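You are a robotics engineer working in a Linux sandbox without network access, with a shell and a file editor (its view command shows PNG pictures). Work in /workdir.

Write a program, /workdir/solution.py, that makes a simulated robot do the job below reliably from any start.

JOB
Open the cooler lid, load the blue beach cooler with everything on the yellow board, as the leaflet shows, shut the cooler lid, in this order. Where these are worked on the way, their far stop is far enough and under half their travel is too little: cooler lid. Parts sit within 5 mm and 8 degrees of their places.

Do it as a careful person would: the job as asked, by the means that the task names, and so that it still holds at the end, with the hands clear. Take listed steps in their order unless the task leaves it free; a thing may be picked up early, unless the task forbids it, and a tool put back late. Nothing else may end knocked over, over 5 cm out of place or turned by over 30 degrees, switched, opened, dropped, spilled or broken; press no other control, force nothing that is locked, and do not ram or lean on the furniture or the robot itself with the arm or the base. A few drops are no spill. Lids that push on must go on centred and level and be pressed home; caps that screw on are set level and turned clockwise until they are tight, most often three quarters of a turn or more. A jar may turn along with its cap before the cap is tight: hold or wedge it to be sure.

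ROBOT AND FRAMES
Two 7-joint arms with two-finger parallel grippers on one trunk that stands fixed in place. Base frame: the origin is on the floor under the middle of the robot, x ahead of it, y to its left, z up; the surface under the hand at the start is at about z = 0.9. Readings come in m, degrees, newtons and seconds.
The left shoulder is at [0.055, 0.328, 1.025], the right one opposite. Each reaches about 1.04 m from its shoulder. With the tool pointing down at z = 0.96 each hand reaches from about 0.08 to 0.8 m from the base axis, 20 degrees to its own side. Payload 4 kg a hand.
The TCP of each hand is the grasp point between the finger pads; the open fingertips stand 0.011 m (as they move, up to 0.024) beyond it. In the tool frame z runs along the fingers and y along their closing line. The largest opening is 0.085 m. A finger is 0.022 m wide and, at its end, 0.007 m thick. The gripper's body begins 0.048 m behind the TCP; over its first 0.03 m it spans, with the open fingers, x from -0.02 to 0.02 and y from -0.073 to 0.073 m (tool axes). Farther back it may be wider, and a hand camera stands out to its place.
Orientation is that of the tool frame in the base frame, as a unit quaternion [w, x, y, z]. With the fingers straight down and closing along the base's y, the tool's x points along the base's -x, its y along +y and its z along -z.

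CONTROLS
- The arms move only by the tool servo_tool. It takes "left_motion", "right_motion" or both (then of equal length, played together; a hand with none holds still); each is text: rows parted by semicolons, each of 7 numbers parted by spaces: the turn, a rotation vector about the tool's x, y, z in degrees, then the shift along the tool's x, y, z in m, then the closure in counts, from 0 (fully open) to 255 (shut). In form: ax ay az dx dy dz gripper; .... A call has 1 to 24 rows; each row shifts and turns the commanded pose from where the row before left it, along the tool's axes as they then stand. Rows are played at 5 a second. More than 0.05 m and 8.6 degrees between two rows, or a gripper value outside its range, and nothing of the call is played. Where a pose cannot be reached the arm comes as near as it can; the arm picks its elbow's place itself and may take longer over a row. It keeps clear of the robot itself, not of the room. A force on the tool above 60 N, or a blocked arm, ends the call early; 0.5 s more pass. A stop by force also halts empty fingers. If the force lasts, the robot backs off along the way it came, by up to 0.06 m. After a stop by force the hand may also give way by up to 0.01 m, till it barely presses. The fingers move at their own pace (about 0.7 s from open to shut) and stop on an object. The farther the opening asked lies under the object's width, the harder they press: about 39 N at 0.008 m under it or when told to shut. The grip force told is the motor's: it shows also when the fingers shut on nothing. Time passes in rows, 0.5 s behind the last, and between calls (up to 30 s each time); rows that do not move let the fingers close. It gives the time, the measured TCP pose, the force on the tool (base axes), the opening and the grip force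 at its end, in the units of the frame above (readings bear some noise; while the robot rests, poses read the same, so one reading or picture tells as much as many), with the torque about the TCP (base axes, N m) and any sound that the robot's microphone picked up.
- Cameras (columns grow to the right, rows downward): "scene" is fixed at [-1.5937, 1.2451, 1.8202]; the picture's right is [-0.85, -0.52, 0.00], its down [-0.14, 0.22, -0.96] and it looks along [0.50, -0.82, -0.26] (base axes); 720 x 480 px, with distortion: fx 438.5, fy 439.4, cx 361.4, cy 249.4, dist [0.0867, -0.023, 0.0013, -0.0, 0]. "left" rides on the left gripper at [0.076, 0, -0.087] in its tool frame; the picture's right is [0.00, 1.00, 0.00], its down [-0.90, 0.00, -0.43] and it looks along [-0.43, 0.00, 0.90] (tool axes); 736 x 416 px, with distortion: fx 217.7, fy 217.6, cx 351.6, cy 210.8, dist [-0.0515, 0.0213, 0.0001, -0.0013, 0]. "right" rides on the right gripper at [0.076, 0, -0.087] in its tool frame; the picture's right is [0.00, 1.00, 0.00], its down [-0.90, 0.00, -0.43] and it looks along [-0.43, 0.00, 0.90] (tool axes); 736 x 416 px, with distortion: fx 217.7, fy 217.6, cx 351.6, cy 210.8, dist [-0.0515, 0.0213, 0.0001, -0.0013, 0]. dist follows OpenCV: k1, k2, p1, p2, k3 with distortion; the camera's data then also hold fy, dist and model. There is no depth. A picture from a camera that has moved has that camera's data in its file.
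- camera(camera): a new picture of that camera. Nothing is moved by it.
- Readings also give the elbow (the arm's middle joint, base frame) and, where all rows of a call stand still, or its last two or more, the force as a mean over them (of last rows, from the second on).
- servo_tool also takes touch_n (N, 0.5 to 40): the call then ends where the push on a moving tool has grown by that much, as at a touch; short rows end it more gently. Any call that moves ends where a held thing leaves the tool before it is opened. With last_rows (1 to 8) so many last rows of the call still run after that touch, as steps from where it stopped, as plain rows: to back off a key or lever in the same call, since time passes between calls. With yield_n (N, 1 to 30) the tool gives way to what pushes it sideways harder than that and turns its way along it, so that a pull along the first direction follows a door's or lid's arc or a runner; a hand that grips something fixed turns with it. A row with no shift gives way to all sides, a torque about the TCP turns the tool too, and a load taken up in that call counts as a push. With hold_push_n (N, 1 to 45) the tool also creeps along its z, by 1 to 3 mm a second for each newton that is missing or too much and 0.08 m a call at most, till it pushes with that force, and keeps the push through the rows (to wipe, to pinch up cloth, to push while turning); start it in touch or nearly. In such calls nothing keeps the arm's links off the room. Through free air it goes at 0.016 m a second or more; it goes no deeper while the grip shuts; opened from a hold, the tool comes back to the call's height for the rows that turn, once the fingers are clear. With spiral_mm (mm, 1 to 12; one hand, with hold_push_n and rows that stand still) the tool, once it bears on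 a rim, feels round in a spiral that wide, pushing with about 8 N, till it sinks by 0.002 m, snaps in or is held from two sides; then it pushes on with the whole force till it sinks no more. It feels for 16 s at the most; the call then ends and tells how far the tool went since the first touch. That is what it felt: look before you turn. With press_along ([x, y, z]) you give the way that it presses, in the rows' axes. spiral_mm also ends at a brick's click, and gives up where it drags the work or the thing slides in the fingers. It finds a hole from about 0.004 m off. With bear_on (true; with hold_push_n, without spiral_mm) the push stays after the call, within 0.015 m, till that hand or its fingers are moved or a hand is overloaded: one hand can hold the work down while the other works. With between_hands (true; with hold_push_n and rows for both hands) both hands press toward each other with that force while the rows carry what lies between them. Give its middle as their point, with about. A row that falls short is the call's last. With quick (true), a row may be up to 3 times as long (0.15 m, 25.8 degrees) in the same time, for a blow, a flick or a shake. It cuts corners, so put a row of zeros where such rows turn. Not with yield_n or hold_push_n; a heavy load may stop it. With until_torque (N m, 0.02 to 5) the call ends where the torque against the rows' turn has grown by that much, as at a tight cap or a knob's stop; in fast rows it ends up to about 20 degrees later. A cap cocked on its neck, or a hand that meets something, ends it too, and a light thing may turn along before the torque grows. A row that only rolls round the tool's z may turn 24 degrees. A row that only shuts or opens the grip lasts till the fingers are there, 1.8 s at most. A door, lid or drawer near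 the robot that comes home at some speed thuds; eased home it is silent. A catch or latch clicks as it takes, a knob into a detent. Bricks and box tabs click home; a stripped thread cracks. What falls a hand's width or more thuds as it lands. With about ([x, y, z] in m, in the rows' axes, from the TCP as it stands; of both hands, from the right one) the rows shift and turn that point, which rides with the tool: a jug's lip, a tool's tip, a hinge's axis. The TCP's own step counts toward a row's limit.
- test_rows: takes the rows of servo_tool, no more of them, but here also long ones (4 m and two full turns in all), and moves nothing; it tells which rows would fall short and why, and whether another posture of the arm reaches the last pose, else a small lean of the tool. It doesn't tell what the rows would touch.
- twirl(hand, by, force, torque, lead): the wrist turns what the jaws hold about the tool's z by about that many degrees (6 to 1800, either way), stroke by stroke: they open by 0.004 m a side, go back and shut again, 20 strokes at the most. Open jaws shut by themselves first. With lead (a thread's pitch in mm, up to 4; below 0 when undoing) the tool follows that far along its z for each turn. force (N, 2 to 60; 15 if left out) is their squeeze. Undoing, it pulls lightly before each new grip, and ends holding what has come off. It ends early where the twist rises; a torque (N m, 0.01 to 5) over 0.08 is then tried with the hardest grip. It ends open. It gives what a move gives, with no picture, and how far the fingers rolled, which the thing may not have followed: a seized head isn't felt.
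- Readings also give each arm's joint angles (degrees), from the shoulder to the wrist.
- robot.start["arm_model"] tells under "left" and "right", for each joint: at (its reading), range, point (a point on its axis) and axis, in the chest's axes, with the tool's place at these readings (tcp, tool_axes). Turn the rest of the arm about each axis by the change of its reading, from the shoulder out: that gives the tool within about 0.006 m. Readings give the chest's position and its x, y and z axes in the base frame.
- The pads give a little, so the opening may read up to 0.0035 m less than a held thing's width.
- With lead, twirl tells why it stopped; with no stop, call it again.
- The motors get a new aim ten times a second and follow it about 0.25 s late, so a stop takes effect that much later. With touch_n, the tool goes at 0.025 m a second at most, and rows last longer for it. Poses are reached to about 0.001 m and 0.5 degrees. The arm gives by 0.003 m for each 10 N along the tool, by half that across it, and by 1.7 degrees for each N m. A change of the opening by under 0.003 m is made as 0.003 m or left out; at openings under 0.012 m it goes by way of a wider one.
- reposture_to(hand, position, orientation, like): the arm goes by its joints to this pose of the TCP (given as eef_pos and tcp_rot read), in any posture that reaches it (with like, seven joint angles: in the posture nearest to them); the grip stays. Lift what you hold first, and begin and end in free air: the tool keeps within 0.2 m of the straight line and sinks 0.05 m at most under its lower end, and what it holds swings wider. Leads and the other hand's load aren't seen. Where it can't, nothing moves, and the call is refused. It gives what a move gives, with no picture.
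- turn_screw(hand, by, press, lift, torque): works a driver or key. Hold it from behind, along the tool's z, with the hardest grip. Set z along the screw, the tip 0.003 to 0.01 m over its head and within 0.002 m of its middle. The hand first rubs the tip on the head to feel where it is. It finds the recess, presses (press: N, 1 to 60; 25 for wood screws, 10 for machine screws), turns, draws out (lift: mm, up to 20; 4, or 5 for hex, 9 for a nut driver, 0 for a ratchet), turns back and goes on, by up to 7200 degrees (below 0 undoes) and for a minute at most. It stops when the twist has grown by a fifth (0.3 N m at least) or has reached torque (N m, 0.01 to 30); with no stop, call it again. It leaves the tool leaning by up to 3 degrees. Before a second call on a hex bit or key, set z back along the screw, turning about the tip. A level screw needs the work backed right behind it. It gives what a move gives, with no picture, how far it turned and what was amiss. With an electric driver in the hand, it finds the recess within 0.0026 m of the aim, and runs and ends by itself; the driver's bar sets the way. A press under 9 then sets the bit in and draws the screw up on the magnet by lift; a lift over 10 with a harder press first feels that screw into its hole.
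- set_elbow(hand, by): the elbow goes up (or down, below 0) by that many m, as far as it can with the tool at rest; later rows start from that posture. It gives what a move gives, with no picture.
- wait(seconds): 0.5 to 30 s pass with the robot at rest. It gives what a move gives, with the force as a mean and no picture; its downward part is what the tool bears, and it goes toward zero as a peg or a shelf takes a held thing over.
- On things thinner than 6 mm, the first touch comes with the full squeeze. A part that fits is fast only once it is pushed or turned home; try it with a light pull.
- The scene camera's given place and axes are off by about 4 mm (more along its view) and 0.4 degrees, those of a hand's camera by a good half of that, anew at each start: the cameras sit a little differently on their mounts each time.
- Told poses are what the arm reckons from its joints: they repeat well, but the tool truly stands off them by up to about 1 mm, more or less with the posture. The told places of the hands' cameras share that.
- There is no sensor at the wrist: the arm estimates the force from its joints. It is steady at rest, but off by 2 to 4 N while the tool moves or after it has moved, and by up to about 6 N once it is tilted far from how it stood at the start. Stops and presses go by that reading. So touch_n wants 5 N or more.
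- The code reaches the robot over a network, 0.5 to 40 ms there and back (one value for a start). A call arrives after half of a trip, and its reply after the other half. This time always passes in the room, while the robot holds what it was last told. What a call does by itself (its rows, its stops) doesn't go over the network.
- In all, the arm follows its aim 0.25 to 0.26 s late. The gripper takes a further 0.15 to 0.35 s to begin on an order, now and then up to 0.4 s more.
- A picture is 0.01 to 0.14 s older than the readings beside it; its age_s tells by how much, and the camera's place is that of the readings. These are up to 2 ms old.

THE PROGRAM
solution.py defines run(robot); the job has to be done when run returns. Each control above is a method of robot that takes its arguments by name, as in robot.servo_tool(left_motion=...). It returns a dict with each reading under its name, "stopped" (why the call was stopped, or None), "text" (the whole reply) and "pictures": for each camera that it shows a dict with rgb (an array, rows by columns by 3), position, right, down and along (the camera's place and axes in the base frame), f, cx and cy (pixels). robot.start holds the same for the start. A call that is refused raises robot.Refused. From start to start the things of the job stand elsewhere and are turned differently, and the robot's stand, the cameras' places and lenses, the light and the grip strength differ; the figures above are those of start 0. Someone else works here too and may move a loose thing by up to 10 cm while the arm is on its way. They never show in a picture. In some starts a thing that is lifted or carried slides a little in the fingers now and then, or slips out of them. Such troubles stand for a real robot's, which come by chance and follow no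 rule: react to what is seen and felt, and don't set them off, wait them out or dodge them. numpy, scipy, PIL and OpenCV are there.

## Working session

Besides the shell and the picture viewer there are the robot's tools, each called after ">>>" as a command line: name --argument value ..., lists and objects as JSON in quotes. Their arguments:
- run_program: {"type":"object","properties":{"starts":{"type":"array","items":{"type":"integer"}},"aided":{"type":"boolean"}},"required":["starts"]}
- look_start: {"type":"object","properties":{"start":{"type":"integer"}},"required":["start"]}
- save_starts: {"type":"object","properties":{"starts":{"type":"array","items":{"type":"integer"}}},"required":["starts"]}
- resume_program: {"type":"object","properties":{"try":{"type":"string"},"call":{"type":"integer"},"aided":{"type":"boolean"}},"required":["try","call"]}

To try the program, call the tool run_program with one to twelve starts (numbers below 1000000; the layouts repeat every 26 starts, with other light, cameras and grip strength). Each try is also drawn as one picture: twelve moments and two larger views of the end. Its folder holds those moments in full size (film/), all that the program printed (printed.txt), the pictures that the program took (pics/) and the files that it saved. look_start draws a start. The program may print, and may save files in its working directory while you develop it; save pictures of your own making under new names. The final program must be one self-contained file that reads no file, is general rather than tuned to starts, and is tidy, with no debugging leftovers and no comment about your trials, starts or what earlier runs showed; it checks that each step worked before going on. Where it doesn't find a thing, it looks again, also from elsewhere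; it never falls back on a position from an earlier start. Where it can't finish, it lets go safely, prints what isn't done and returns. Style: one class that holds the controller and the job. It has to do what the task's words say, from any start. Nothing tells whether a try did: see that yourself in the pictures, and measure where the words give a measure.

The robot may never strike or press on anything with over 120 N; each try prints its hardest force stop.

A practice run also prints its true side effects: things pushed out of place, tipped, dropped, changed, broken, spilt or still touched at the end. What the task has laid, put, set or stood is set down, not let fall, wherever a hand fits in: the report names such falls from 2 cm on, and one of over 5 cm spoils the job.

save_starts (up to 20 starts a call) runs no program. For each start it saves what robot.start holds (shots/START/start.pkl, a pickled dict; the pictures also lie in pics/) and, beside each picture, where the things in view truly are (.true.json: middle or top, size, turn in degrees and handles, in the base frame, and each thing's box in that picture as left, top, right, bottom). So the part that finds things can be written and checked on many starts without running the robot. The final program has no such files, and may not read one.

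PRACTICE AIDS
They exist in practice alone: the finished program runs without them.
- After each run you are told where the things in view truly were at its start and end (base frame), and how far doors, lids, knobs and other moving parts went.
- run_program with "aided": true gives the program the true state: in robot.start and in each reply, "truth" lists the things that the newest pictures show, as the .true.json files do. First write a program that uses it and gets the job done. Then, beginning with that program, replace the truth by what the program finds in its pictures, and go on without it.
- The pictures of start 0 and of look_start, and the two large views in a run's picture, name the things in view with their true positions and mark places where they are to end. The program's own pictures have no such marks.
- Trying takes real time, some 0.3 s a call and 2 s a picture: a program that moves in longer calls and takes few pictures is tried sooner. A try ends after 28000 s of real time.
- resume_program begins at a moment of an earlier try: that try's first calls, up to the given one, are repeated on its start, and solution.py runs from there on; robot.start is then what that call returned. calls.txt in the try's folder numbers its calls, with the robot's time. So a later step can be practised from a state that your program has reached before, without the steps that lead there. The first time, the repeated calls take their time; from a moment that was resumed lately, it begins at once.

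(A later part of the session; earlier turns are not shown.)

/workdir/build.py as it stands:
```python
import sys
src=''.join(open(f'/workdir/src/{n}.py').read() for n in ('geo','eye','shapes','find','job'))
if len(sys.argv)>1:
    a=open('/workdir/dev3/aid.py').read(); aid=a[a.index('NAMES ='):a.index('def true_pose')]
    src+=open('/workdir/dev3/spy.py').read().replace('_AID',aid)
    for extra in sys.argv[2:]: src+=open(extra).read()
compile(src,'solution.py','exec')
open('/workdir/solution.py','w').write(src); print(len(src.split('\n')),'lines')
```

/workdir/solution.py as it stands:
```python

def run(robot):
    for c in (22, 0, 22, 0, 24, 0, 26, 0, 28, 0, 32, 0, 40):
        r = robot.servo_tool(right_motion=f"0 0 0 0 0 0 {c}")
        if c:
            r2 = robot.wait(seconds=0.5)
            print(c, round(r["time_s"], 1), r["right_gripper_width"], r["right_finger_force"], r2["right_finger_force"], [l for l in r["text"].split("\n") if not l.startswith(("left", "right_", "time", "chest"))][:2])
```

```bash
cd /workdir && cat src/geo.py src/eye.py
```

```text
from contextlib import suppress
from dataclasses import dataclass
from itertools import product

import cv2
import numpy as np
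from scipy.spatial.transform import Rotation

COUNTER = 0.900
BOARD = COUNTER + 0.012
RIM = COUNTER + 0.165
FLOOR = COUNTER + 0.018
OPENING = 0.0852


def shift(x=0.0, y=0.0, z=0.0):
    pose = np.eye(4)
    pose[:3, 3] = x, y, z
    return pose


def turn(axis, degrees):
    pose = np.eye(4)
    pose[:3, :3] = Rotation.from_euler(axis, degrees, degrees=True).as_matrix()
    return pose


def nudge(change):
    """The pose of a shift (m) and a rotation vector (radians), given as six numbers."""
    pose = shift(*change[:3])
    pose[:3, :3] = Rotation.from_rotvec(change[3:]).as_matrix()
    return pose


def offset(pose):
    return np.r_[pose[:3, 3], Rotation.from_matrix(pose[:3, :3]).as_rotvec()]


def tool(yaw=0.0, pitch=0.0, spin=0.0):
    """Fingers down with the camera ahead, then pitched up, turned to a heading and spun about the fingers."""
    return turn("z", yaw) @ turn("y", -pitch) @ turn("x", 180) @ turn("z", spin)


def place(pose, points):
    return np.asarray(points) @ pose[:3, :3].T + pose[:3, 3]


def inv(pose):
    return np.linalg.inv(pose)


def heading(pose):
    return np.degrees(np.arctan2(pose[1, 0], pose[0, 0]))


def wrap(angle, period=360.0):
    return (angle + period / 2) % period - period / 2


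def gap(a, b):
    change = offset(inv(a) @ b)
    return np.linalg.norm(change[:3]), np.degrees(np.linalg.norm(change[3:]))


def blend(a, b, share):
    return a @ nudge(share * offset(inv(a) @ b))


def at_height(pose, z):
    return shift(z=z - pose[2, 3]) @ pose


def unit(vectors):
    return vectors / (np.linalg.norm(vectors, axis=-1, keepdims=True) + 1e-12)


def fingertip(width):
    """How far the fingertips stand beyond the grasp point at this opening."""
    return 0.011 + 0.93 * (np.sqrt(0.05715 ** 2 - (0.0376 - (OPENING - width) / 2) ** 2) - 0.043)


CAMERA = shift(0.0757, 0, -0.0875) @ turn("y", -25.5) @ turn("z", 90)
# Ranges of hue and of saturation.
TINTS = {"red": (-25, 18, 0.45, 1), "orange": (12, 37, 0.35, 1), "yellow": (37, 62, 0.45, 1), "green": (66, 160, 0.35, 1),
         "blue": (195, 260, 0.3, 1), "grey": (0, 360, 0, 0.42)}


class Shape:
    """A rigid thing made of convex prisms: their edges are looked for, their faces hide what lies behind."""

    def __init__(self):
        self.ends, self.sides = np.zeros((0, 2, 3)), np.zeros((0, 2, 3))
        self.sharp, self.owner, self.solids = np.zeros(0, bool), np.zeros(0, int), []

    def edges(self, a, b, one, other, sharp, owner=-1):
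        a, b, one, other = np.broadcast_arrays(a, b, one, other)
        self.ends = np.concatenate([self.ends, np.stack([a, b], 1)])
        self.sides = np.concatenate([self.sides, np.stack([one, other], 1)])
        self.sharp = np.r_[self.sharp, np.broadcast_to(sharp, len(a))]
        self.owner = np.r_[self.owner, np.full(len(a), owner)]
        return self

    def drawn(self, outline, z, frame=np.eye(4)):
        ring = place(frame, np.c_[outline, np.full(len(outline), z)])
        return self.edges(ring, np.roll(ring, -1, 0), frame[:3, 2], frame[:3, 2], True)

    def prism(self, outline, low, high, frame=np.eye(4), seen=True, hides=True):
        bottom, top = (place(frame, np.c_[outline, np.full(len(outline), z)]) for z in (low, high))
        up = frame[:3, 2]
        walls = unit(np.cross(np.roll(top, -1, 0) - top, up))
        owner = len(self.solids) if hides else -1
        if seen:
            self.edges(top, np.roll(top, -1, 0), walls, up, True, owner)
            self.edges(bottom, np.roll(bottom, -1, 0), walls, -up, True, owner)
            before = np.roll(walls, 1, 0)
            self.edges(bottom, top, walls, before, (walls * before).sum(1) < 0.5, owner)
        if hides:
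            normals = np.r_[walls, [up, -up]]
            self.solids.append((normals, (normals * np.r_[top, top[:1], bottom[:1]]).sum(1) + 0.0002))
        return self

    def box(self, x, y, z, **options):
        return self.prism([(x[0], y[0]), (x[1], y[0]), (x[1], y[1]), (x[0], y[1])], *z, **options)

    def covers(self, eye, points, owners=None):
        """Which points lie behind or inside a solid, seen from the eye (all in the shape's frame)."""
        hidden = np.zeros(len(points), bool)
        for index, (normals, levels) in enumerate(self.solids):
            height = points @ normals.T - levels
            climb = normals @ eye - levels - height
            with np.errstate(divide="ignore", invalid="ignore"):
                cut = -height / climb
            enter = np.where(climb < 0, cut, 0).max(1, initial=0)
            leave = np.where(climb >= 0, cut, 1).min(1, initial=1)
            hidden |= (enter < leave) & (owners != index)
        return hidden

    def outline(self, eye, pitch):
        """Points along the edges that show from the eye, their directions, and the outward side of silhouettes."""
        facing = (self.sides * (eye - self.ends[:, :1])).sum(2) > 0
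        rim = facing[:, 0] != facing[:, 1]
        chosen = np.flatnonzero(rim | (self.sharp & facing[:, 0]))
        a, b = self.ends[chosen, 0], self.ends[chosen, 1]
        rays = a - eye
        extent = np.cumsum(np.linalg.norm(np.cross(b - a, unit(rays)), axis=1) / np.linalg.norm((a + b) / 2 - eye, axis=1))
        marks = np.arange(pitch / 2, extent[-1], pitch) if len(extent) else np.zeros(0)
        edge = np.searchsorted(extent, marks)
        start = np.r_[0, extent][edge]
        points = a[edge] + (b - a)[edge] * ((marks - start) / (extent[edge] - start))[:, None]
        keep = ~self.covers(eye, points, self.owner[chosen][edge])
        outward = self.sides[chosen].sum(1) * rim[chosen, None]
        return points[keep], unit(b - a)[edge[keep]], outward[edge[keep]]


def circle(radius, x=0.0, y=0.0, count=24):
    angles = np.arange(count) * 2 * np.pi / count
    return np.c_[x + radius * np.cos(angles), y + radius * np.sin(angles)]


def rounded(x, y, radius):
    quarter = circle(radius, x - radius, y - radius, 16)[:5]
    return np.concatenate([quarter, quarter[::-1] * [-1, 1], -quarter, quarter[::-1] * [1, -1]])


class View:
    """A picture of a hand's camera, with the means to compare shapes with it."""

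    def __init__(self, picture, mount, opening):
        self.pose = shift(*picture["position"])
        axes = np.array([picture["right"], picture["down"], picture["along"]]).T
        self.pose[:3, :3] = Rotation.from_matrix(axes).as_matrix()
        self.tool = self.pose @ inv(CAMERA)
        self.pose = self.pose @ mount
        self.focal = np.array([picture["f"], picture.get("fy", picture["f"])])
        self.centre = np.array([picture["cx"], picture["cy"]])
        self.lens = np.array(picture.get("dist", np.zeros(5)), float)
        self.rgb = cv2.GaussianBlur(picture["rgb"].astype(np.float32), (0, 0), 0.6)
        self.hsv, self.tints = cv2.cvtColor(self.rgb, cv2.COLOR_RGB2HSV), {}
        dx, dy = (cv2.Sobel(self.rgb, cv2.CV_32F, *order, scale=1 / 8) for order in ((1, 0), (0, 1)))
        xx, yy, xy = (dx * dx).mean(2), (dy * dy).mean(2), (dx * dy).mean(2)
        energy = xx + yy
        self.grain = np.dstack([xx - yy, 2 * xy]) / (0.5 * (energy + cv2.dilate(energy, np.ones((3, 3)))) + 6)[..., None]
        self.free = np.ones(energy.shape, np.float32)
        self.free[[0, 1, -2, -1]] = self.free[:, [0, 1, -2, -1]] = 0
        if opening is not None:
            share = np.clip(opening / OPENING, 0, 1)
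            half = share * FINGERS[0] + (1 - share) * FINGERS[1]
            outline = self.project(place(self.tool, np.r_[half, half[::-1] * [1, -1, 1]]))
            cv2.fillPoly(self.free, [outline.round().astype(np.int32)], 0)
            self.free = cv2.erode(self.free, np.ones((7, 7)))

    def project(self, points):
        local = (points - self.pose[:3, 3]) @ self.pose[:3, :3]
        depth = np.maximum(local[..., 2], 1e-3)
        x, y = np.clip(local[..., 0] / depth, -3, 3), np.clip(local[..., 1] / depth, -3, 3)
        k1, k2, p1, p2, k3 = self.lens
        r = x * x + y * y
        gain = 1 + r * (k1 + r * (k2 + r * k3))
        bent = x * gain + 2 * p1 * x * y + p2 * (r + 2 * x * x), y * gain + p1 * (r + 2 * y * y) + 2 * p2 * x * y
        return np.stack(bent, -1) * self.focal + self.centre

    def read(self, image, pixels):
        grid = pixels.astype(np.float32).reshape(-1, pixels.shape[-2], 2)
        values = cv2.remap(image, grid, None, cv2.INTER_LINEAR)
        return values.reshape(pixels.shape[:-1] + image.shape[2:])

    def tint(self, colour):
        """Where the picture has this colour."""
        if colour not in self.tints:
            first, last, least, most = TINTS[colour]
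            hue, saturation, value = cv2.split(self.hsv)
            inside = ((hue - first) % 360 < last - first) & (least <= saturation) & (saturation <= most) & (value > 12)
            self.tints[colour] = inside * self.free
        return self.tints[colour]

    def normals(self, points, along):
        ahead = unit(self.project(points + 0.0005 * along) - self.project(points))
        return ahead[:, ::-1] * [1, -1]

    def outline(self, shape, pose, pitch, others=()):
        """The shape's edge points that this picture can show, in the base frame, and their normals in the picture."""
        eye = self.pose[:3, 3]
        points, along, outward = shape.outline(place(inv(pose), eye), pitch / self.focal[0])
        points, along, outward = place(pose, points), along @ pose[:3, :3].T, outward @ pose[:3, :3].T
        keep = self.read(self.free, self.project(points)) > 0.9 if len(points) else np.zeros(0, bool)
        for other, where in others:
            keep &= ~other.covers(place(inv(where), eye), place(inv(where), points))
        return points[keep], self.normals(points[keep], along[keep])

    def nearest_edges(self, pixels, normals, reach):
        """How far along each normal the nearest good edge of that direction lies, and how good it is."""
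        steps = np.arange(-reach - 1, reach + 1.01, 0.5)
        lines = pixels[:, None] + steps[:, None] * normals[:, None]
        aside = normals[:, None, ::-1] * [1, -1]
        profile = sum(self.read(self.rgb, lines + k * aside) for k in (-1, 0, 1)) / 3
        slope = np.linalg.norm(profile[:, 2:] - profile[:, :-2], axis=2)
        before, here, after = slope[:, :-2], slope[:, 1:-1], slope[:, 2:]
        doubled = np.c_[normals[:, 0] ** 2 - normals[:, 1] ** 2, 2 * normals[:, 0] * normals[:, 1]]
        agreement = (self.read(self.grain, lines[:, 2:-2]) * doubled[:, None]).sum(2)
        quality = np.where((here >= before) & (here > after), np.clip(agreement, 0, 1), 0)
        merit = quality * here ** 0.3 * np.exp(-(steps[2:-2] / reach) ** 2)
        rows, best = np.arange(len(pixels)), merit.argmax(1)
        a, b, c = before[rows, best], here[rows, best], after[rows, best]
        fraction = np.clip(0.25 * (a - c) / np.minimum(a - 2 * b + c, -1e-6), -0.25, 0.25)
        return steps[2:-2][best] + fraction, quality[rows, best]


def lattice(x=0.0, y=0.0, z=0.0, step=0.002):
    axes = [np.arange(-int(half / step), int(half / step) + 1) * step for half in (x, y, z)]
    return np.stack(np.meshgrid(*axes), -1).reshape(-1, 3)


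def search(views, shape, poses, shifts, others=(), pitch=5, blur=1.0, toll=0.0):
    """For each pose, the shift (base axes) at which the pictures' edges run most like the shape's; best first.

    The toll is what each metre of shift takes off the score."""
    fields = [cv2.GaussianBlur(view.grain * view.free[..., None], (0, 0), blur) for view in views]
    found = []
    for pose in poses:
        total, count = np.zeros(len(shifts)), 12
        for view, field in zip(views, fields):
            points, normals = view.outline(shape, pose, pitch, others)
            if len(points):
                doubled = np.c_[normals[:, 0] ** 2 - normals[:, 1] ** 2, 2 * normals[:, 0] * normals[:, 1]]
                pixels = view.project((points + shifts[:, None]).astype(np.float32))
                total += (view.read(field, pixels) * doubled).sum((1, 2))
                count += len(points)
        scores = total / count - toll * np.linalg.norm(shifts, axis=1)
        found.append((scores.max(), shift(*shifts[scores.argmax()]) @ pose))
    return sorted(found, key=lambda item: -item[0])


def fit(views, shape, guess, spread, others=(), reaches=(3, 2, 1.5, 1.5), about=(0, 0, 0)):
    """Draws a shape onto the pictures' edges. The spread (mm and degrees, own axes) says how far it may go.

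    Gives the pose and the share of the shape's visible edges that the pictures bear out."""
    scale, pivot = np.asarray(spread) * np.repeat([0.001, np.pi / 180], 3), shift(*about)
    change, support = np.zeros(6), 0.0

    def posed(amounts):
        return guess @ pivot @ nudge(amounts * scale) @ inv(pivot)

    for reach in reaches:
        pose = posed(change)
        slopes, misses, qualities = [], [], []
        for view in views:
            points, normals = view.outline(shape, pose, 2.5, others)
            if len(points):
                pixels, local = view.project(points), place(inv(pose), points)
                moved = [view.project(place(posed(change + 1e-3 * axis), local)) for axis in np.eye(6)]
                slopes.append(((np.array(moved) - pixels) * normals).sum(2).T / 1e-3)
                miss, quality = view.nearest_edges(pixels, normals, reach)
                misses.append(miss)
                qualities.append(quality)
        if sum(map(len, misses)) < 12:
            return guess, 0.0
        slopes, misses, qualities = map(np.concatenate, (slopes, misses, qualities))
        step = np.zeros(6)
        for width in (reach, reach / 2, reach / 3, reach / 3):
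            weights = qualities / (1 + ((misses - slopes @ step) / width) ** 2) ** 2
            step = np.linalg.solve(slopes.T * weights @ slopes + np.eye(6), slopes.T @ (weights * misses) - change)
        change += step
        support = np.mean(np.minimum(qualities / 0.5, 1) / (1 + (misses - slopes @ step) ** 4))
    return posed(change), support
```

```bash
cd /workdir && cat src/shapes.py src/find.py
```

```text
# Straight outlines of one open finger and of the palm, in the tool frame (two ends each).
FINGER_EDGES = np.array([
    (11.0, 49.4, 7.2, 11.0, 44.0, 7.1), (8.0, 42.1, 8.8, -8.0, 43.7, 12.5), (-11.0, 43.1, 5.4, -11.0, 43.0, -25.5),
    (11.0, 44.5, 2.9, 11.0, 44.5, -25.1), (11.0, 49.8, -5.4, 11.0, 49.7, -25.5), (11.0, 49.3, -26.9, 11.0, 45.7, -26.8),
    (16.0, 31.4, -47.6, 16.0, 21.8, -58.9), (12.8, 70.9, -63.2, 12.8, 73.6, -42.4), (9.5, 15.8, -48.7, 9.5, 9.1, -48.7),
    (9.1, 7.2, -48.7, 9.1, 1.5, -50.3), (6.6, 68.8, -33.6, 6.6, 63.4, -31.7),
]) / 1000
# What one half of the gripper covers in the picture, open and shut.
FINGERS = np.array([
    [(11, 0, -48), (11, 26, -48), (-11, 43, -27), (-11, 43, 12), (11, 42, 10), (11, 56, 8), (13, 76, -34), (13, 76, -75)],
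    [(11, 0, -48), (11, 0, -30), (-11, 0, -14), (-11, 0, 23), (11, 0, 21), (11, 14, 20), (13, 35, -21), (13, 68, -75)],
]) / 1000
ON_EDGE = turn("x", 90)


def finger_shape():
    ends = np.r_[FINGER_EDGES, FINGER_EDGES * [1, -1, 1, 1, -1, 1]]
    return Shape().edges(ends[:, :3], ends[:, 3:], [1, 0, 0], [1, 0, 0], True)


def lid_shape():
    shape = Shape().prism(rounded(0.1055, 0.144, 0.027), RIM + 0.005, RIM + 0.0223)
    return shape.box((-0.1237, -0.1), (-0.04, 0.04), (RIM + 0.0108, RIM + 0.0155))


def cooler_shape(shut):
    if shut:
        return lid_shape().prism(rounded(0.104, 0.144, 0.025), RIM - 0.036, RIM)
    shape = Shape().prism(rounded(0.104, 0.144, 0.025), RIM - 0.036, RIM, hides=False).drawn(rounded(0.0856, 0.125, 0.014), RIM)
    for side in (1, -1):
        shape.box(sorted((0.0865 * side, 0.103 * side)), (-0.13, 0.13), (COUNTER, RIM - 0.001), seen=False)
        shape.box((-0.09, 0.09), sorted((0.126 * side, 0.143 * side)), (COUNTER, RIM - 0.001), seen=False)
    return shape


def board_shape():
    shape = Shape().prism(rounded(0.105, 0.46, 0.013), COUNTER, BOARD)
    for side in (1, -1):
        for y in (0.169, 0.191, 0.238, 0.272, 0.318, 0.352):
            shape.box((-0.05, 0.05), (y * side - 0.0023, y * side + 0.0023), (BOARD, BOARD + 0.0325))
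        shape.prism(circle(0.0085, 0, 0.41 * side, 12), BOARD, BOARD + 0.032)
    return shape


def insert_shape():
    shape = Shape().prism(rounded(0.0835, 0.1232, 0.0135), 0, 0.016).box((-0.0153, 0.0153), (-0.005, 0.005), (0.02, 0.122))
    for side in (1, -1):
        shape.box(sorted((0.0593 * side, 0.0633 * side)), (-0.122, 0.122), (0.016, 0.055))
        for y, half in ((0.0156, 0.0013), (0.0561, 0.0037), (0.0977, 0.0015), (0.1207, 0.0014)):
            shape.box((-0.0593, 0.0593), (y * side - half, y * side + half), (0.016, 0.055))
        shape.prism(circle(0.0089, 0.048 * side, 0, 12), 0.02, 0.096).drawn(circle(0.004, 0.048 * side, 0, 12), 0.096)
    return shape


def stone_shape():
    shape = Shape().box((-0.0553, 0.0553), (-0.0067, 0.0067), (0, 0.0773))
    return shape.box((-0.0148, 0.0148), (-0.0065, 0.0065), (0.0773, 0.105))


def pack_shape():
    angles = np.linspace(-1.0, np.pi + 1.0, 28)
    return Shape().prism(np.c_[0.0574 * np.cos(angles), 0.0487 + 0.0574 * np.sin(angles)], -0.0126, 0.0126, ON_EDGE)


def thermometer_shape():
    return Shape().prism(circle(0.0156), 0, 0.014).prism(circle(0.0028, count=12), -0.0432, 0)


def marker_shape():
    return Shape().box((-0.0055, 0.0055), (-0.0147, 0.0147), (0.0004, 0.0275)).prism(circle(0.0028, count=12), -0.0432, 0)


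@dataclass
class Part:
    shape: Shape
    colour: str
    spots: np.ndarray  # points that show that colour from above
    seat: np.ndarray  # its place in the insert
    hold: np.ndarray  # the tool's pose in its frame as it is loaded
    width: float  # between the fingers
    holders: tuple = ()  # where along the board it may stand
    head: float = 0.0  # a pin's length above its stem


def stone(side):
    spots = [(x, 0, 0.105 if abs(x) < 0.015 else 0.078) for x in (-0.045, -0.03, -0.008, 0.008, 0.03, 0.045)]
    hold = shift(z=0.089) @ tool(90 * side, 28) @ shift(z=-fingertip(0.03))
    return Part(stone_shape(), "grey", spots, shift(0, 0.1095 * side, 0.02), hold, 0.031, (0.18 * side, -0.18 * side))


def pack(colour, y):
    spots = place(ON_EDGE, np.c_[circle(0.057, 0, 0.0487, 36)[5:14], np.zeros(9)])
    hold = shift(z=0.0485) @ tool(0, 24) @ shift(z=-0.036 - fingertip(0.026))
    return Part(pack_shape(), colour, spots, shift(0, y, 0.02), hold, 0.026, (-0.335, -0.255, 0.255, 0.335))


def pin(shape, colour, tube, head, width, grasp):
    spots = [(0, y, head * share) for y in (-0.01, 0, 0.01) for share in (0.3, 0.8)]
    hold = shift(*grasp) @ tool(0, 24, 180) @ shift(z=-fingertip(width))
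    return Part(shape, colour, spots, shift(tube, 0, 0.099), hold, width, head=head)


# The leaflet's parts in the order of loading. A part's frame is under its foot, a pin's under its head.
PARTS = {
    "insert": Part(insert_shape(), "grey", [(x, 0, 0.122) for x in (-0.01, 0, 0.01)], np.eye(4),
                   shift(z=0.1) @ tool(0, 22) @ shift(z=0.004 - fingertip(0.01)), 0.01),
    "left stone": stone(1),
    "right stone": stone(-1),
    "yellow pack": pack("yellow", 0.0785),
    "blue pack": pack("blue", 0.0355),
    "green pack": pack("green", -0.0785),
    "red pack": pack("red", -0.0355),
    "thermometer": pin(thermometer_shape(), "grey", 0.048, 0.014, 0.032, (0.002, 0, 0.004)),
    "marker": pin(marker_shape(), "orange", -0.048, 0.028, 0.030, (-0.0057, 0, 0.008)),
}
OPEN_COOLER, SHUT_COOLER, LID, TRAY = cooler_shape(False), cooler_shape(True), lid_shape(), board_shape()
COOLER_BULK = Shape().box((-0.105, 0.105), (-0.145, 0.145), (COUNTER, RIM)).box((-0.145, 0), (-0.165, 0.165), (0.97, 1.03))
INSERT_BULK = Shape().box((-0.088, 0.088), (-0.128, 0.128), (0, 0.058))
HINGE = shift(0.107, 0, RIM + 0.001)
NEEDLE = 54  # the needle's heading on the upright dial, as the leaflet shows it
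DIAL_HOLD = shift(0.008, 0, 0.011) @ tool(0, 24) @ shift(z=-fingertip(0.031))


def camera_mount(picture):
    """How the camera really sits on its hand, from where the open fingers show in the picture."""
    view, fingers = View(picture, np.eye(4), None), finger_shape()
    guess = search([view], fingers, [view.tool], lattice(0.006, 0.006, 0.011, 0.001), blur=1.5)[0][1]
    pose, support = fit([view], fingers, guess, (4, 4, 6, 0.4, 0.4, 0.4), reaches=(4, 3, 2, 1.5, 1.5))
    return inv(CAMERA) @ inv(pose) @ view.tool @ CAMERA, support


def turns(axis, angles):
    return [turn(axis, angle) for angle in angles]


def seek(view, shape, frame, x, y, attitudes, step, spread, others=(), about=(0, 0, 0), count=2, keep=None):
    """The best matches of a shape within x and y of a level frame, as poses with their support."""
    xs, ys = (np.linspace(-half, half, 2 * int(np.ceil(half / 12 / step)) + 1)[1::2] for half in (x, y))
    poses = [frame @ shift(a, b) @ attitude for a in xs for b in ys for attitude in attitudes]
    shifts = lattice(x / len(xs) + step / 2, y / len(ys) + step / 2, 0, step) @ frame[:3, :3].T
    found = search([view], shape, poses, shifts, others, pitch=4 if step < 0.003 else 8, blur=max(1.0, step / 0.0025))
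    kept = [pose for _, pose in found if keep is None or keep(pose)]
    fits = [fit([view], shape, pose, spread, others, about=about) for pose in kept[:count]]
    return sorted(fits, key=lambda item: -item[1])


def shade(view, part, pose, colour=None):
    """How much of the part's top has its colour, or the given one."""
    return view.read(view.tint(colour or part.colour), view.project(place(pose, part.spots))).mean()


def find_cooler(view, near, shut, x, y):
    shape = SHUT_COOLER if shut else OPEN_COOLER
    yaws, step = ((-3, 0, 3), 0.002) if x < 0.05 else (range(-24, 25, 6), 0.005)
    return seek(view, shape, at_height(near, 0), x, y, turns("z", yaws), step, (4, 4, 1.5, 0, 0, 2), count=3)[0]


def find_lid(view, cooler):
    """How many degrees the lid stands open."""
    poses = [cooler @ HINGE @ turn("y", angle) @ inv(HINGE) for angle in range(0, 114, 2)]
    return gap(cooler, search([view], LID, poses, lattice(0.002, 0.002, 0.002), blur=1.5)[0][1])[1]


def find_standing(view, part, board, frame, x, y, attitudes, step, count=2):
    """A part that stands or leans on the board near the frame, or None."""
    spread = (3, 2, 0.7, 1, 0.3, 1) if part.holders and attitudes[0][2, 2] > 0.999 else (3, 3, 2, 2, 2, 2)
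    fits = seek(view, part.shape, frame, x, y, attitudes, step, spread, [(TRAY, board)], (0, 0, 0.05), count,
                lambda pose: shade(view, part, pose) > 0.5)
    return next((pose for pose, support in fits if support > 0.57 and shade(view, part, pose) > 0.65), None)


def overshoot(view, pose):
    """How much longer a pin's stem looks in the picture than it should at this pose."""
    grid = np.stack(np.meshgrid(0, [-0.0045, -0.0013, 0.0013, 0.0045], -np.arange(0.028, 0.06, 0.0003), indexing="ij"), -1)[0]
    rgb = np.log(view.read(view.rgb, view.project(place(pose, grid))) + 12)
    contrast = np.linalg.norm(rgb[::2] - rgb[1::2], axis=2).sum(0)
    return -grid[0, np.cumsum(contrast - 0.4 * np.median(contrast[:45])).argmax(), 2] - 0.0454


def find_held(view, part, guess):
    """The pose of a part that may have slid or swivelled between the pads, and its support."""
    swivels = np.arange(-15, 16, 1.5) if part.head else (0,)
    poses = [view.tool @ turn("y", angle) @ inv(view.tool) @ guess for angle in swivels]
    found = search([view], part.shape, poses, lattice(0.009, 0, 0.012, 0.001) @ view.tool[:3, :3].T, pitch=3, blur=0.8, toll=10)
    if part.head:
        fits = [fit([view], part.shape, pose, (1.5, 0.4, 1.5, 0.4, 0.05, 0.4), about=(0, 0, 0.007)) for _, pose in found]
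        return max(fits, key=lambda item: item[1] - 100 * abs(overshoot(view, item[0])))
    closing = np.abs(guess[:3, :3].T @ view.tool[:3, 1])
    spread = np.r_[1.5 - 1.1 * closing, 0.4 + 2 * closing]
    return fit([view], part.shape, found[0][1], spread, about=place(inv(guess), view.tool[:3, 3]))


def find_dial(view, seat):
    """The seated thermometer's pose, the heading of its red needle there in degrees, and the support."""
    pose, support = seek(view, PARTS["thermometer"].shape, seat, 0.005, 0.005, [np.eye(4)], 0.001, (2, 2, 1, 1, 1, 0), about=(0, 0, 0.014))[0]
    rays = circle(1.0, count=360)[:, None] * np.arange(0.003, 0.009, 0.0005)[:, None]
    rgb = np.log(view.read(view.rgb, view.project(place(pose, np.insert(rays, 2, 0.014, 2)))) + 12)
    redness = np.convolve(np.tile((rgb[..., 0] - rgb[..., 1]).mean(1), 3), np.hanning(31), "same")
    return pose, redness[360:720].argmax(), support


def find_board(view, near):
    """The board, as the rectangle of its size that holds the most yellow."""
    yellow, step, found = view.tint("yellow"), 0.004, []
    grid = np.stack(np.meshgrid(np.arange(-0.26, 0.26, step), np.arange(-0.7, 0.7, step), BOARD), -1)[:, :, 0]
    for yaw in range(-20, 21):
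        frame = near @ turn("z", yaw)
        share = cv2.blur(view.read(yellow, view.project(place(frame, grid))), (53, 231), borderType=cv2.BORDER_CONSTANT)
        x, y, _ = grid[share > share.max() - 0.002].mean(0)
        found.append((share.max(), frame @ shift(x, y)))
    share, guess = max(found, key=lambda item: item[0])
    pose, support = fit([view], TRAY, guess, (5, 5, 0, 0, 0, 1), reaches=(4, 3, 2, 1.5, 1.5))
    return pose, min(support, 2 * share)


def ground(board, points):
    x, y, _ = place(inv(board), points).T
    return np.where((abs(x) < 0.105) & (abs(y) < 0.46), BOARD, COUNTER)


def rested(board, shape, pose):
    """The pose lowered or raised until the shape touches the board or the counter."""
    points = place(pose, np.linspace(shape.ends[:, 0], shape.ends[:, 1], 9).reshape(-1, 3))
    return shift(z=(ground(board, points) - points[:, 2]).max()) @ pose


def spot_pins(view, name, board, x, y):
    """Likely places of a pin in a patch of the board's frame, best first: a head with a thin grey ridge running from it."""
    step, middle = 0.0015, PARTS[name].head / 2
    spans = [np.arange(low - 0.06, high + 0.06, step) for low, high in (x, y)]
    grid = np.stack(np.meshgrid(*spans, BOARD + 0.01), -1)[:, :, 0]
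    pixels = view.project(place(board, grid))
    rgb, free, orange = (view.read(image, pixels) for image in (view.rgb, view.free, view.tint("orange")))
    grey = np.clip((0.6 - cv2.cvtColor(rgb, cv2.COLOR_RGB2HSV)[..., 1]) / 0.2, 0, 1) * free
    sharp = np.log(rgb + 12) @ np.array([[1, 0, 0], [-1, -1, 0.5], [0, 1, 0]], np.float32)
    soft = cv2.GaussianBlur(sharp, (0, 0), 1.5)
    inside = np.clip(np.minimum(0.105 - abs(grid[..., 0]), 0.46 - abs(grid[..., 1])) / 0.006, 0, 1).astype(np.float32)

    def at(image, away):
        return cv2.warpAffine(image, np.c_[np.eye(2), -away / step], image.shape[1::-1], borderMode=cv2.BORDER_REPLICATE)

    def ridge(image, away):
        strength = np.maximum(((image - at(image, away)) * (image - at(image, -away))).sum(2), 0)
        return grey * strength / (strength + 0.04)

    blob, allowed = cv2.blur(orange, (13, 13)), 1
    if name == "thermometer":
        allowed = cv2.dilate(blob, np.ones((25, 25))) < 0.45
        yellow, known = (sum(at(image * inside, away) for away in circle(0.025, count=16)) for image in (1 - grey, free))
        blob = cv2.blur(grey * inside, (9, 9)) * np.minimum(yellow / np.maximum(known, 6), 1) ** 3
    scores = []
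    for along in circle(1.0, count=48):
        across = along[::-1] * [1, -1]
        line = ridge(sharp, 0.007 * across)
        stem = sum(at(line, (middle + far) * along) for far in (0.009, 0.016, 0.023, 0.03, 0.037)) / 5
        stem = np.maximum(stem - 0.5 * at(line, (middle + 0.057) * along), 0)
        scores.append(blob * (0.4 + 0.6 * stem))
        if name == "thermometer":
            slab = ridge(soft, 0.017 * along)
            disc = (at(slab, 0.009 * across) + at(slab, -0.009 * across) + ridge(soft, 0.023 * across)) / 3
            scores[-1] = np.maximum(scores[-1], stem * disc * (0.7 + 0.3 * cv2.dilate(inside, np.ones((21, 21)))))
    best, way = allowed * np.sqrt(np.max(scores, 0)), np.argmax(scores, 0) * 7.5
    peaks = (best == cv2.dilate(best, np.ones((21, 21)))) & (best > 0.35)
    peaks &= (abs(grid[..., :2] - [np.mean(x), np.mean(y)]) < [np.ptp(x) / 2, np.ptp(y) / 2]).all(2)
    found = [(score, board @ shift(*point) @ turn("z", yaw + 180) @ turn("y", 90) @ shift(z=-middle))
             for score, point, yaw in zip(best[peaks], grid[peaks], way[peaks])]
    return sorted(found, key=lambda item: -item[0])


def fit_pin(views, name, board, guess):
    """The pose of a pin whose head is near the guess's, out of the ways in which it can lie or stand."""
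    part, middle = PARTS[name], PARTS[name].head / 2
    head = shift(*place(guess, [0, 0, middle]))
    rolls = (0, 90) if name == "marker" else (0,)
    families = [[turn("z", yaw) @ turn("y", 90 + tilt) @ turn("z", roll) for yaw in range(0, 360, 6)]
                for tilt in (0, -17, -32, 20) for roll in rolls]
    families.append([turn("z", spin) @ turn("y", 180) for spin in range(0, 180, 15 if name == "marker" else 180)])
    body, yellow = np.r_[part.spots, lattice(z=0.015, step=0.005) - [0, 0, 0.024]], views[-1].tint("yellow")
    fits = []
    for family in families:
        poses = [rested(board, part.shape, head @ attitude @ shift(z=-middle)) for attitude in family]
        spread = (0.4, 2, 2, 4, 0.7, 0) if family is families[0] else (1, 2, 2, 4, 3, 6 * (name == "marker"))
        for score, pose in search(views, part.shape, poses, lattice(0.012, 0.012, 0, 0.0015), pitch=3, blur=0.7)[:2]:
            pose, support = fit(views, part.shape, pose, spread, about=(0, 0, middle))
            bare = views[-1].read(yellow, views[-1].project(place(pose, body))).mean()
            orange = shade(views[-1], part, pose, "orange")
            support *= min(1, 0.4 + 1.5 * (orange if name == "marker" else 0.8 - orange))
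            likely = 0.08 * pose[:3, 2] @ guess[:3, 2] + 0.03 * (family is families[0])
            fits.append((support + score - 0.3 * bare + likely, pose, support))
    return max(fits, key=lambda item: item[0])[1:]


def find_pins(view, name, board, others, x, y, guesses=()):
    """What looks like the pin in a patch of the board's frame, clear of the other things: merit, support and pose of each."""
    spots = spot_pins(view, name, board, x, y)
    for other, where in others:
        eye = place(inv(where), view.pose[:3, 3])
        spots = [spot for spot in spots if not other.covers(eye, place(inv(where) @ spot[1], [[0, 0, 0]]))[0]]
    fits = [(score, *fit_pin([view], name, board, guess)) for score, guess in spots[:3] + [(0.45, guess) for guess in guesses]]
    return [(2 * score + support, support, pose) for score, pose, support in fits]
```

```bash
cd /workdir && cat dev3/spy.py dev3/chk.py dev3/res.py dev3/m2.py dev3/n1.py dev3/ev.py; ls runs | tail -5
```

```text
import pickle, traceback, sys
_AID
PINS = {n: dict(stem=0.044) for n in ("thermometer", "marker")}
class Spy(CoolerJob):
    def __init__(s, robot):
        s.log = open("log.txt", "w"); s.shots = []; s.last = things(robot.start); s.step = ""
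        super().__init__(robot)
    def say(s, *a): print(f"{s.state['time_s']:6.1f}", *a, file=s.log, flush=True)
    def play(s, poses, step=0.04, **o):
        try: return super().play(poses, step, **o)
        finally:
            r = s.state
            if len(poses):
                extra = [l[:140] for l in r["text"].split("\n") if "heard" in l or "reach" in l]
                s.say(sys._getframe(1).f_code.co_name, sys._getframe(2).f_code.co_name, s.hand[0], poses[-1][:3, 3].round(3), "e", ((s.tcp()[:3, 3] - poses[-1][:3, 3]) * 1000).round(1), "F", s.reading("force"),
                      "w", s.reading("gripper_width"), s.reading("finger_force"), "J", np.round(s.reading("joint angles")).astype(int), (r["stopped"] or "")[:110], *extra)
    def look(s):
        v = super().look(); r = s.reply; s.last = things(r); p = dict(r["pictures"][s.hand]); p["rgb"] = None
        tag = sys._getframe(1).f_code.co_name + "<" + sys._getframe(2).f_code.co_name
        s.shots.append(dict(hand=s.hand, name=s.step, tag=tag, truth=s.last, pic=p, tcp=s.tcp(), width=s.reading("gripper_width"), time=s.state["time_s"], cooler=s.cooler, board=s.board, nest=s.nest, loaded=list(s.loaded)))
        s.say("  LOOK", len(s.shots) - 1, s.step, tag); return v
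    def judge(s, what, name, pose, limit):
        c = [t for t in s.last if t["name"] == NAMES.get(name, name.replace(" pack", " tortilla pack"))]
        if not c: s.say("    ", what, name, pose[:3, 3].round(3)); return
        t = min(c, key=lambda t: np.linalg.norm(np.array(t["centre"]) - pose[:3, 3]))
        mid = t["size"][2] / 2 - (0.044 if name in PINS else 0)
        e = (place(pose, [0, 0, mid]) - t["centre"]) * 1000
        tilt = np.degrees(np.arccos(np.clip(pose[2, 2], -1, 1))) - t.get("tilt", 0)
        s.say("    ", what, name, t["centre"], t.get("yaw"), t.get("tilt"), "err", e.round(1), round(tilt))
        if np.linalg.norm(e) > limit or abs(tilt) > limit + 2: print(round(s.state["time_s"]), "OFF", what, name, e.round(), round(tilt))
    def see_standing(s, name, near):
        p = super().see_standing(name, near); s.judge("standing", name, p, 4.5); return p
    def see_pin(s, name, near, earlier=None):
        p, v = super().see_pin(name, near, earlier); s.judge("pin", name, p, 5 if earlier else 25); return p, v
    def locate_pin(s, name, *a):
        p = super().locate_pin(name, *a)
        if p is not None: s.judge("locate", name, p, 25)
        else: s.say("     locate none")
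        return p
    def aim(s, name, held):
        h = super().aim(name, held); s.judge("held", name, s.tcp() @ h, 3.5); s.say("     slide", (offset(inv(held) @ h) / np.repeat([1e-3, np.pi / 180], 3)).round(1)); return h
    def see_dial(s):
        p, a = super().see_dial(); t = [t for t in s.last if "therm" in t["name"]]
        if t: s.say("     dial", a, "true", round(wrap(heading(s.seat("insert")) - 90 - t[0]["yaw"])), ((p[:2, 3] - t[0]["centre"][:2]) * 1000).round(1), t[0]["tilt"])
        return p, a
    def lid_angle(s):
        a = super().lid_angle(); s.say("     lid", round(a)); return a
    def lower(s, *a):
        t = s.state["time_s"]; super().lower(*a); s.say("     lowered in", round(s.state["time_s"] - t))
        if s.state["time_s"] - t > 12: print(round(t), "SLOW lower", s.step, round(s.state["time_s"] - t))
    def back_off(s):
        tb = sys.exc_info()[2]
        where = [f.name for f in traceback.extract_tb(tb)][2:] if tb else []
        print("   at", round(s.state["time_s"]), "shot", len(s.shots) - 1, ">".join(where)); s.say("TROUBLE", sys.exc_info()[1], where); super().back_off()
    def insist(s, what, *a):
        s.step = what; s.say("STEP", what); return super().insist(what, *a)
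def run(robot):
    j = Spy(robot)
    try: j.run(); print(round(j.state["time_s"]))
    except Exception as e: print("CRASH", j.state["time_s"], repr(e)[:200], [(f.name, f.lineno) for f in traceback.extract_tb(e.__traceback__)])
    pickle.dump(j.shots, open("shots.pkl", "wb"))
exec(open('/workdir/dev3/ev.py').read())
import re
for d in sorted(glob.glob(f'/workdir/runs/{sys.argv[1]}_start*'),key=lambda d:int(d.split('start')[1])):
    run=os.path.basename(d)
    try: S=shots(run)
    except Exception as e: print(run,'no shots'); continue
    L=[s for s in S if 'look_inside' in s['tag']]
    if not L: print(run,'none'); continue
    s=L[-1]; ins=[t for t in s['truth'] if t['name']=='cooler insert']
    if not ins: print(run,'no insert'); continue
    I=shift(*ins[0]['centre'][:2])@turn('z',wrap(ins[0]['yaw']+90,180)); out=[]
    for n,p in PARTS.items():
        c=[t for t in s['truth'] if t['name']==NAMES.get(n,n.replace(' pack',' tortilla pack'))]
        if not c: out.append(n[:3]+'?'); continue
        t=min(c,key=lambda t:np.linalg.norm(place(inv(I),t['centre'])[:2]-p.seat[:2,3]))
        e=(place(inv(I),t['centre'])-[*p.seat[:2,3],0])*1000
        out.append(f"{n[:3]}({e[0]:.0f},{e[1]:.0f},{e[2]:.0f}|{t.get('tilt',0)},{wrap(t['yaw']-heading(I)+90,360 if n=='thermometer' else 180):.0f})")
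    print(run[4:],*out)
# usage: res.py RUN SHOT [extra.py] : builds solution.py to go on from that look; prints the call number
exec(open('/workdir/dev3/ev.py').read())
import subprocess,re
run,i=sys.argv[1],int(sys.argv[2]); s=shots(run)[i]; st=run.split('start')[1]
M={h:mount(run,h).tolist() for h in ('left','right')}
call=int(os.path.basename(s['file']).split('_')[0]); 
code=f'''
_mounts = {M}
def run(robot):
    global camera_mount
    real = camera_mount; order = iter(("left", "right")); robot.start["pictures"] = dict(left=0, right=0)
    camera_mount = lambda p: (np.array(_mounts[next(order)]), 1.0)
    j = Spy(robot); camera_mount = real
    j.state = robot.wait(seconds=0.5); j.hand = {s['hand']!r}
    j.cooler, j.board, j.nest = (np.array(a) for a in {[s[k].tolist() for k in ('cooler','board','nest')]})
    j.loaded = {s['loaded']}
    try:
        if "practice" in globals(): practice(j)
        else:
            for name, part in PARTS.items():
                if name in j.loaded: continue
                load = j.load_pin if part.head else getattr(j, "load_" + name.split()[-1])
                print(name, j.insist(name, lambda: load(name), lambda: j.is_loaded(name), 3)); j.loaded.append(name); break
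    except Exception as e: print("CRASH", j.state["time_s"], repr(e)[:200], [(f.name, f.lineno) for f in traceback.extract_tb(e.__traceback__)])
    pickle.dump(j.shots, open("shots.pkl", "wb"))
'''
open('/workdir/dev3/_res.py','w').write(code)
subprocess.run(['python3','/workdir/build.py','spy','/workdir/dev3/_res.py']+sys.argv[3:])
print(s['file'],s['time'],s['tag'])
for l in open(f'/workdir/runs/{run}/calls.txt'):
    if 'camera' in l and f"{s['time']:.1f}" in l: print(l[:100])
exec(open('/workdir/dev3/ev.py').read())
F=[];L=[]
for a in sys.argv[1].split(','):
    r,st,i=a.split(':'); s=shots(f'{r}_start{st}')[int(i)]; F.append(s['file']); L.append(f"{a} {s['name']} {s['tag']}")
montage(F,'v/a.png',cols=int(sys.argv[2]) if len(sys.argv)>2 else 2,labels=L,scale=float(sys.argv[3]) if len(sys.argv)>3 else 1)
exec(open('/workdir/dev3/ev.py').read())
part=PARTS['thermometer']
def find_needle(view, pose):
    rays = circle(1.0, count=360)[:, None] * np.arange(0.003, 0.009, 0.0005)[:, None]
    rgb = np.log(view.read(view.rgb, view.project(place(pose, np.insert(rays, 2, 0.014, 2)))) + 12)
    redness = (rgb[..., 0] - rgb[..., 1]).mean(1)
    return np.convolve(np.tile(redness,3), np.hanning(31), 'same')[360:720].argmax()
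E=[]
for r in ('021','022','026','029'):
    for d in sorted(glob.glob(f'/workdir/runs/{r}_start*')):
        run=os.path.basename(d)
        for s in shots(run):
            if 'look_inside' in s['tag'] and s['name'] in('thermometer','marker'):
                t=[t for t in s['truth'] if 'therm' in t['name']]
                if not t or abs(t[0]['centre'][2]-1.002)>0.003: continue
                s['run']=run; v=view(s); seat=s['cooler']@s['nest']@part.seat
                pose,sup=seek(v,part.shape,seat,0.004,0.004,[np.eye(4)],0.001,(2,2,1,1,1,0),about=(0,0,0.014))[0]
                a=find_needle(v,pose)+heading(pose); E.append(wrap(a-t[0]['yaw']-90))
E=np.array(E); print(E.round()); print(np.median(E),E.std())
# leaflet
im=cv2.imread('runs/005_start1/pics/021_right.png').astype(np.float32)
src=np.float32([[78,182],[675,180],[620,447],[80,450]])/3.6+[340,80]
dst=np.float32([[0,0],[2440,0],[2440,1186],[0,1186]])/3+[0,100]
w=cv2.warpPerspective(im,cv2.getPerspectiveTransform(src.astype(np.float32),dst.astype(np.float32)),(820,520),flags=cv2.INTER_CUBIC)
cv2.imwrite('v/a.png',cv2.resize(np.clip(w[40:240,300:520],0,255).astype(np.uint8),None,fx=3,fy=3))
import sys,time; sys.path[:0]=['/workdir/dev3','/workdir']
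from ds import *
from tools_m import montage
exec(open('/workdir/src/geo.py').read()+open('/workdir/src/eye.py').read()+open('/workdir/src/shapes.py').read()+open('/workdir/src/find.py').read())
np.set_printoptions(precision=4,suppress=True,linewidth=170)
PINS={n:dict(stem=0.044) for n in ("thermometer","marker")}
_a=open('/workdir/dev3/aid.py').read(); exec(_a[:_a.index('class Aided')])
FP,FM=pickle.load(open('/workdir/dev3/fing.pkl','rb'))
SC=np.repeat([1e-3,np.pi/180],3)
BIAS=np.eye(4)
if os.path.exists('/workdir/dev3/bias.npy'): BIAS=nudge(np.load('/workdir/dev3/bias.npy'))
_M=pickle.load(open('/workdir/dev3/mounts.pkl','rb')) if os.path.exists('/workdir/dev3/mounts.pkl') else {}
def mount(run,h):
    if (run,h) not in _M:
        st=run.split('start')[1]; f=f'/workdir/shots/{st}/start.pkl'
        _M[run,h]=camera_mount(pickle.load(open(f,'rb'))['pictures'][h])[0]; pickle.dump(_M,open('/workdir/dev3/mounts.pkl','wb'))
    return _M[run,h]
RUNS=sorted({r for r,h in FM if h=='right' and not r.startswith('013')})
def sel(name,tags,runs=None):
    for run in runs or RUNS:
        for s in shots(run):
            if name in s['name'] and any(s['tag']==t or (t.endswith('*') and s['tag'].startswith(t[:-1])) for t in tags):
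                s['run']=run; yield s
def view(s): return View(pic(s),mount(s['run'],s['hand']),s['width'])
def overlay(v,items,size=None,k=4,gamma=1.0,others=(),centre=None):
    P=np.concatenate([v.project(v.outline(sh,T,2.5,others)[0]) for sh,T in items])
    if centre is None: centre=(P.min(0)+P.max(0))/2 if len(P) else (352,208)
    if size is None: size=np.ptp(P,axis=0)+30
    o=np.round(np.array(centre)-np.array(size)/2).astype(int); w,h=map(int,size)
    M=np.array([[k,0,-o[0]*k+(k-1)/2],[0,k,-o[1]*k+(k-1)/2]],float)
    im=cv2.warpAffine(np.clip(255*(np.maximum(v.rgb,0)/255)**gamma,0,255).astype(np.uint8)[:,:,::-1].copy(),M,(w*k,h*k),flags=cv2.INTER_CUBIC)
    for p in P:
        x,y=np.round(M@[*p,1]).astype(int)
        if 0<=y<h*k-1 and 0<=x<w*k-1: im[y:y+2,x:x+2]=(255,0,255)
    return im
031_start33
031_start44
031_start47
031_start51
032_start26
```

```bash
cd /workdir && python3 build.py spy && sed -n 318,338p src/job.py
```

```text
1359 lines
        self.approach(hand, self.viewpoint(place(pose, [0, 0, 0.06]), 0.27, turn("x", 0.4 * azimuth) @ tool(0, 20)))
        pose = self.see_standing(name, pose)
        self.swing(pose @ shift(z=0.06) @ part.hold)
        pose = self.see_standing(name, pose)
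        self.width = opening
        self.move(pose @ shift(z=0.035) @ part.hold)
        lift = [shift(*0.045 * pose[:3, 2])]
        if name == "insert":
            far = place(pose, np.c_[rounded(0.0835, 0.1232, 0.0135), np.zeros(20)])[:, 0].max()
            clear_of_handle = min(0, self.cooler[0, 3] - 0.157 - far)
            lift = [shift(z=0.012), shift(clear_of_handle, 0, 0.012), shift(clear_of_handle, 0, 0.057)]
        held = inv(self.take(pose @ part.hold, part.width, *lift)) @ pose
        here = self.tcp()
        aside = here[1, 3] - self.cooler[1, 3]
        return held, [shift(z=0.075) @ here, shift(0, np.clip(aside, -0.25, 0.25) - aside, 0.13) @ here]

    def seat(self, name):
        return self.cooler @ (shift(z=FLOOR) if name == "insert" else self.nest) @ PARTS[name].seat

    def contents(self):
        inside = [(PARTS[name].shape, self.cooler @ self.nest @ PARTS[name].seat) for name in self.loaded]
```

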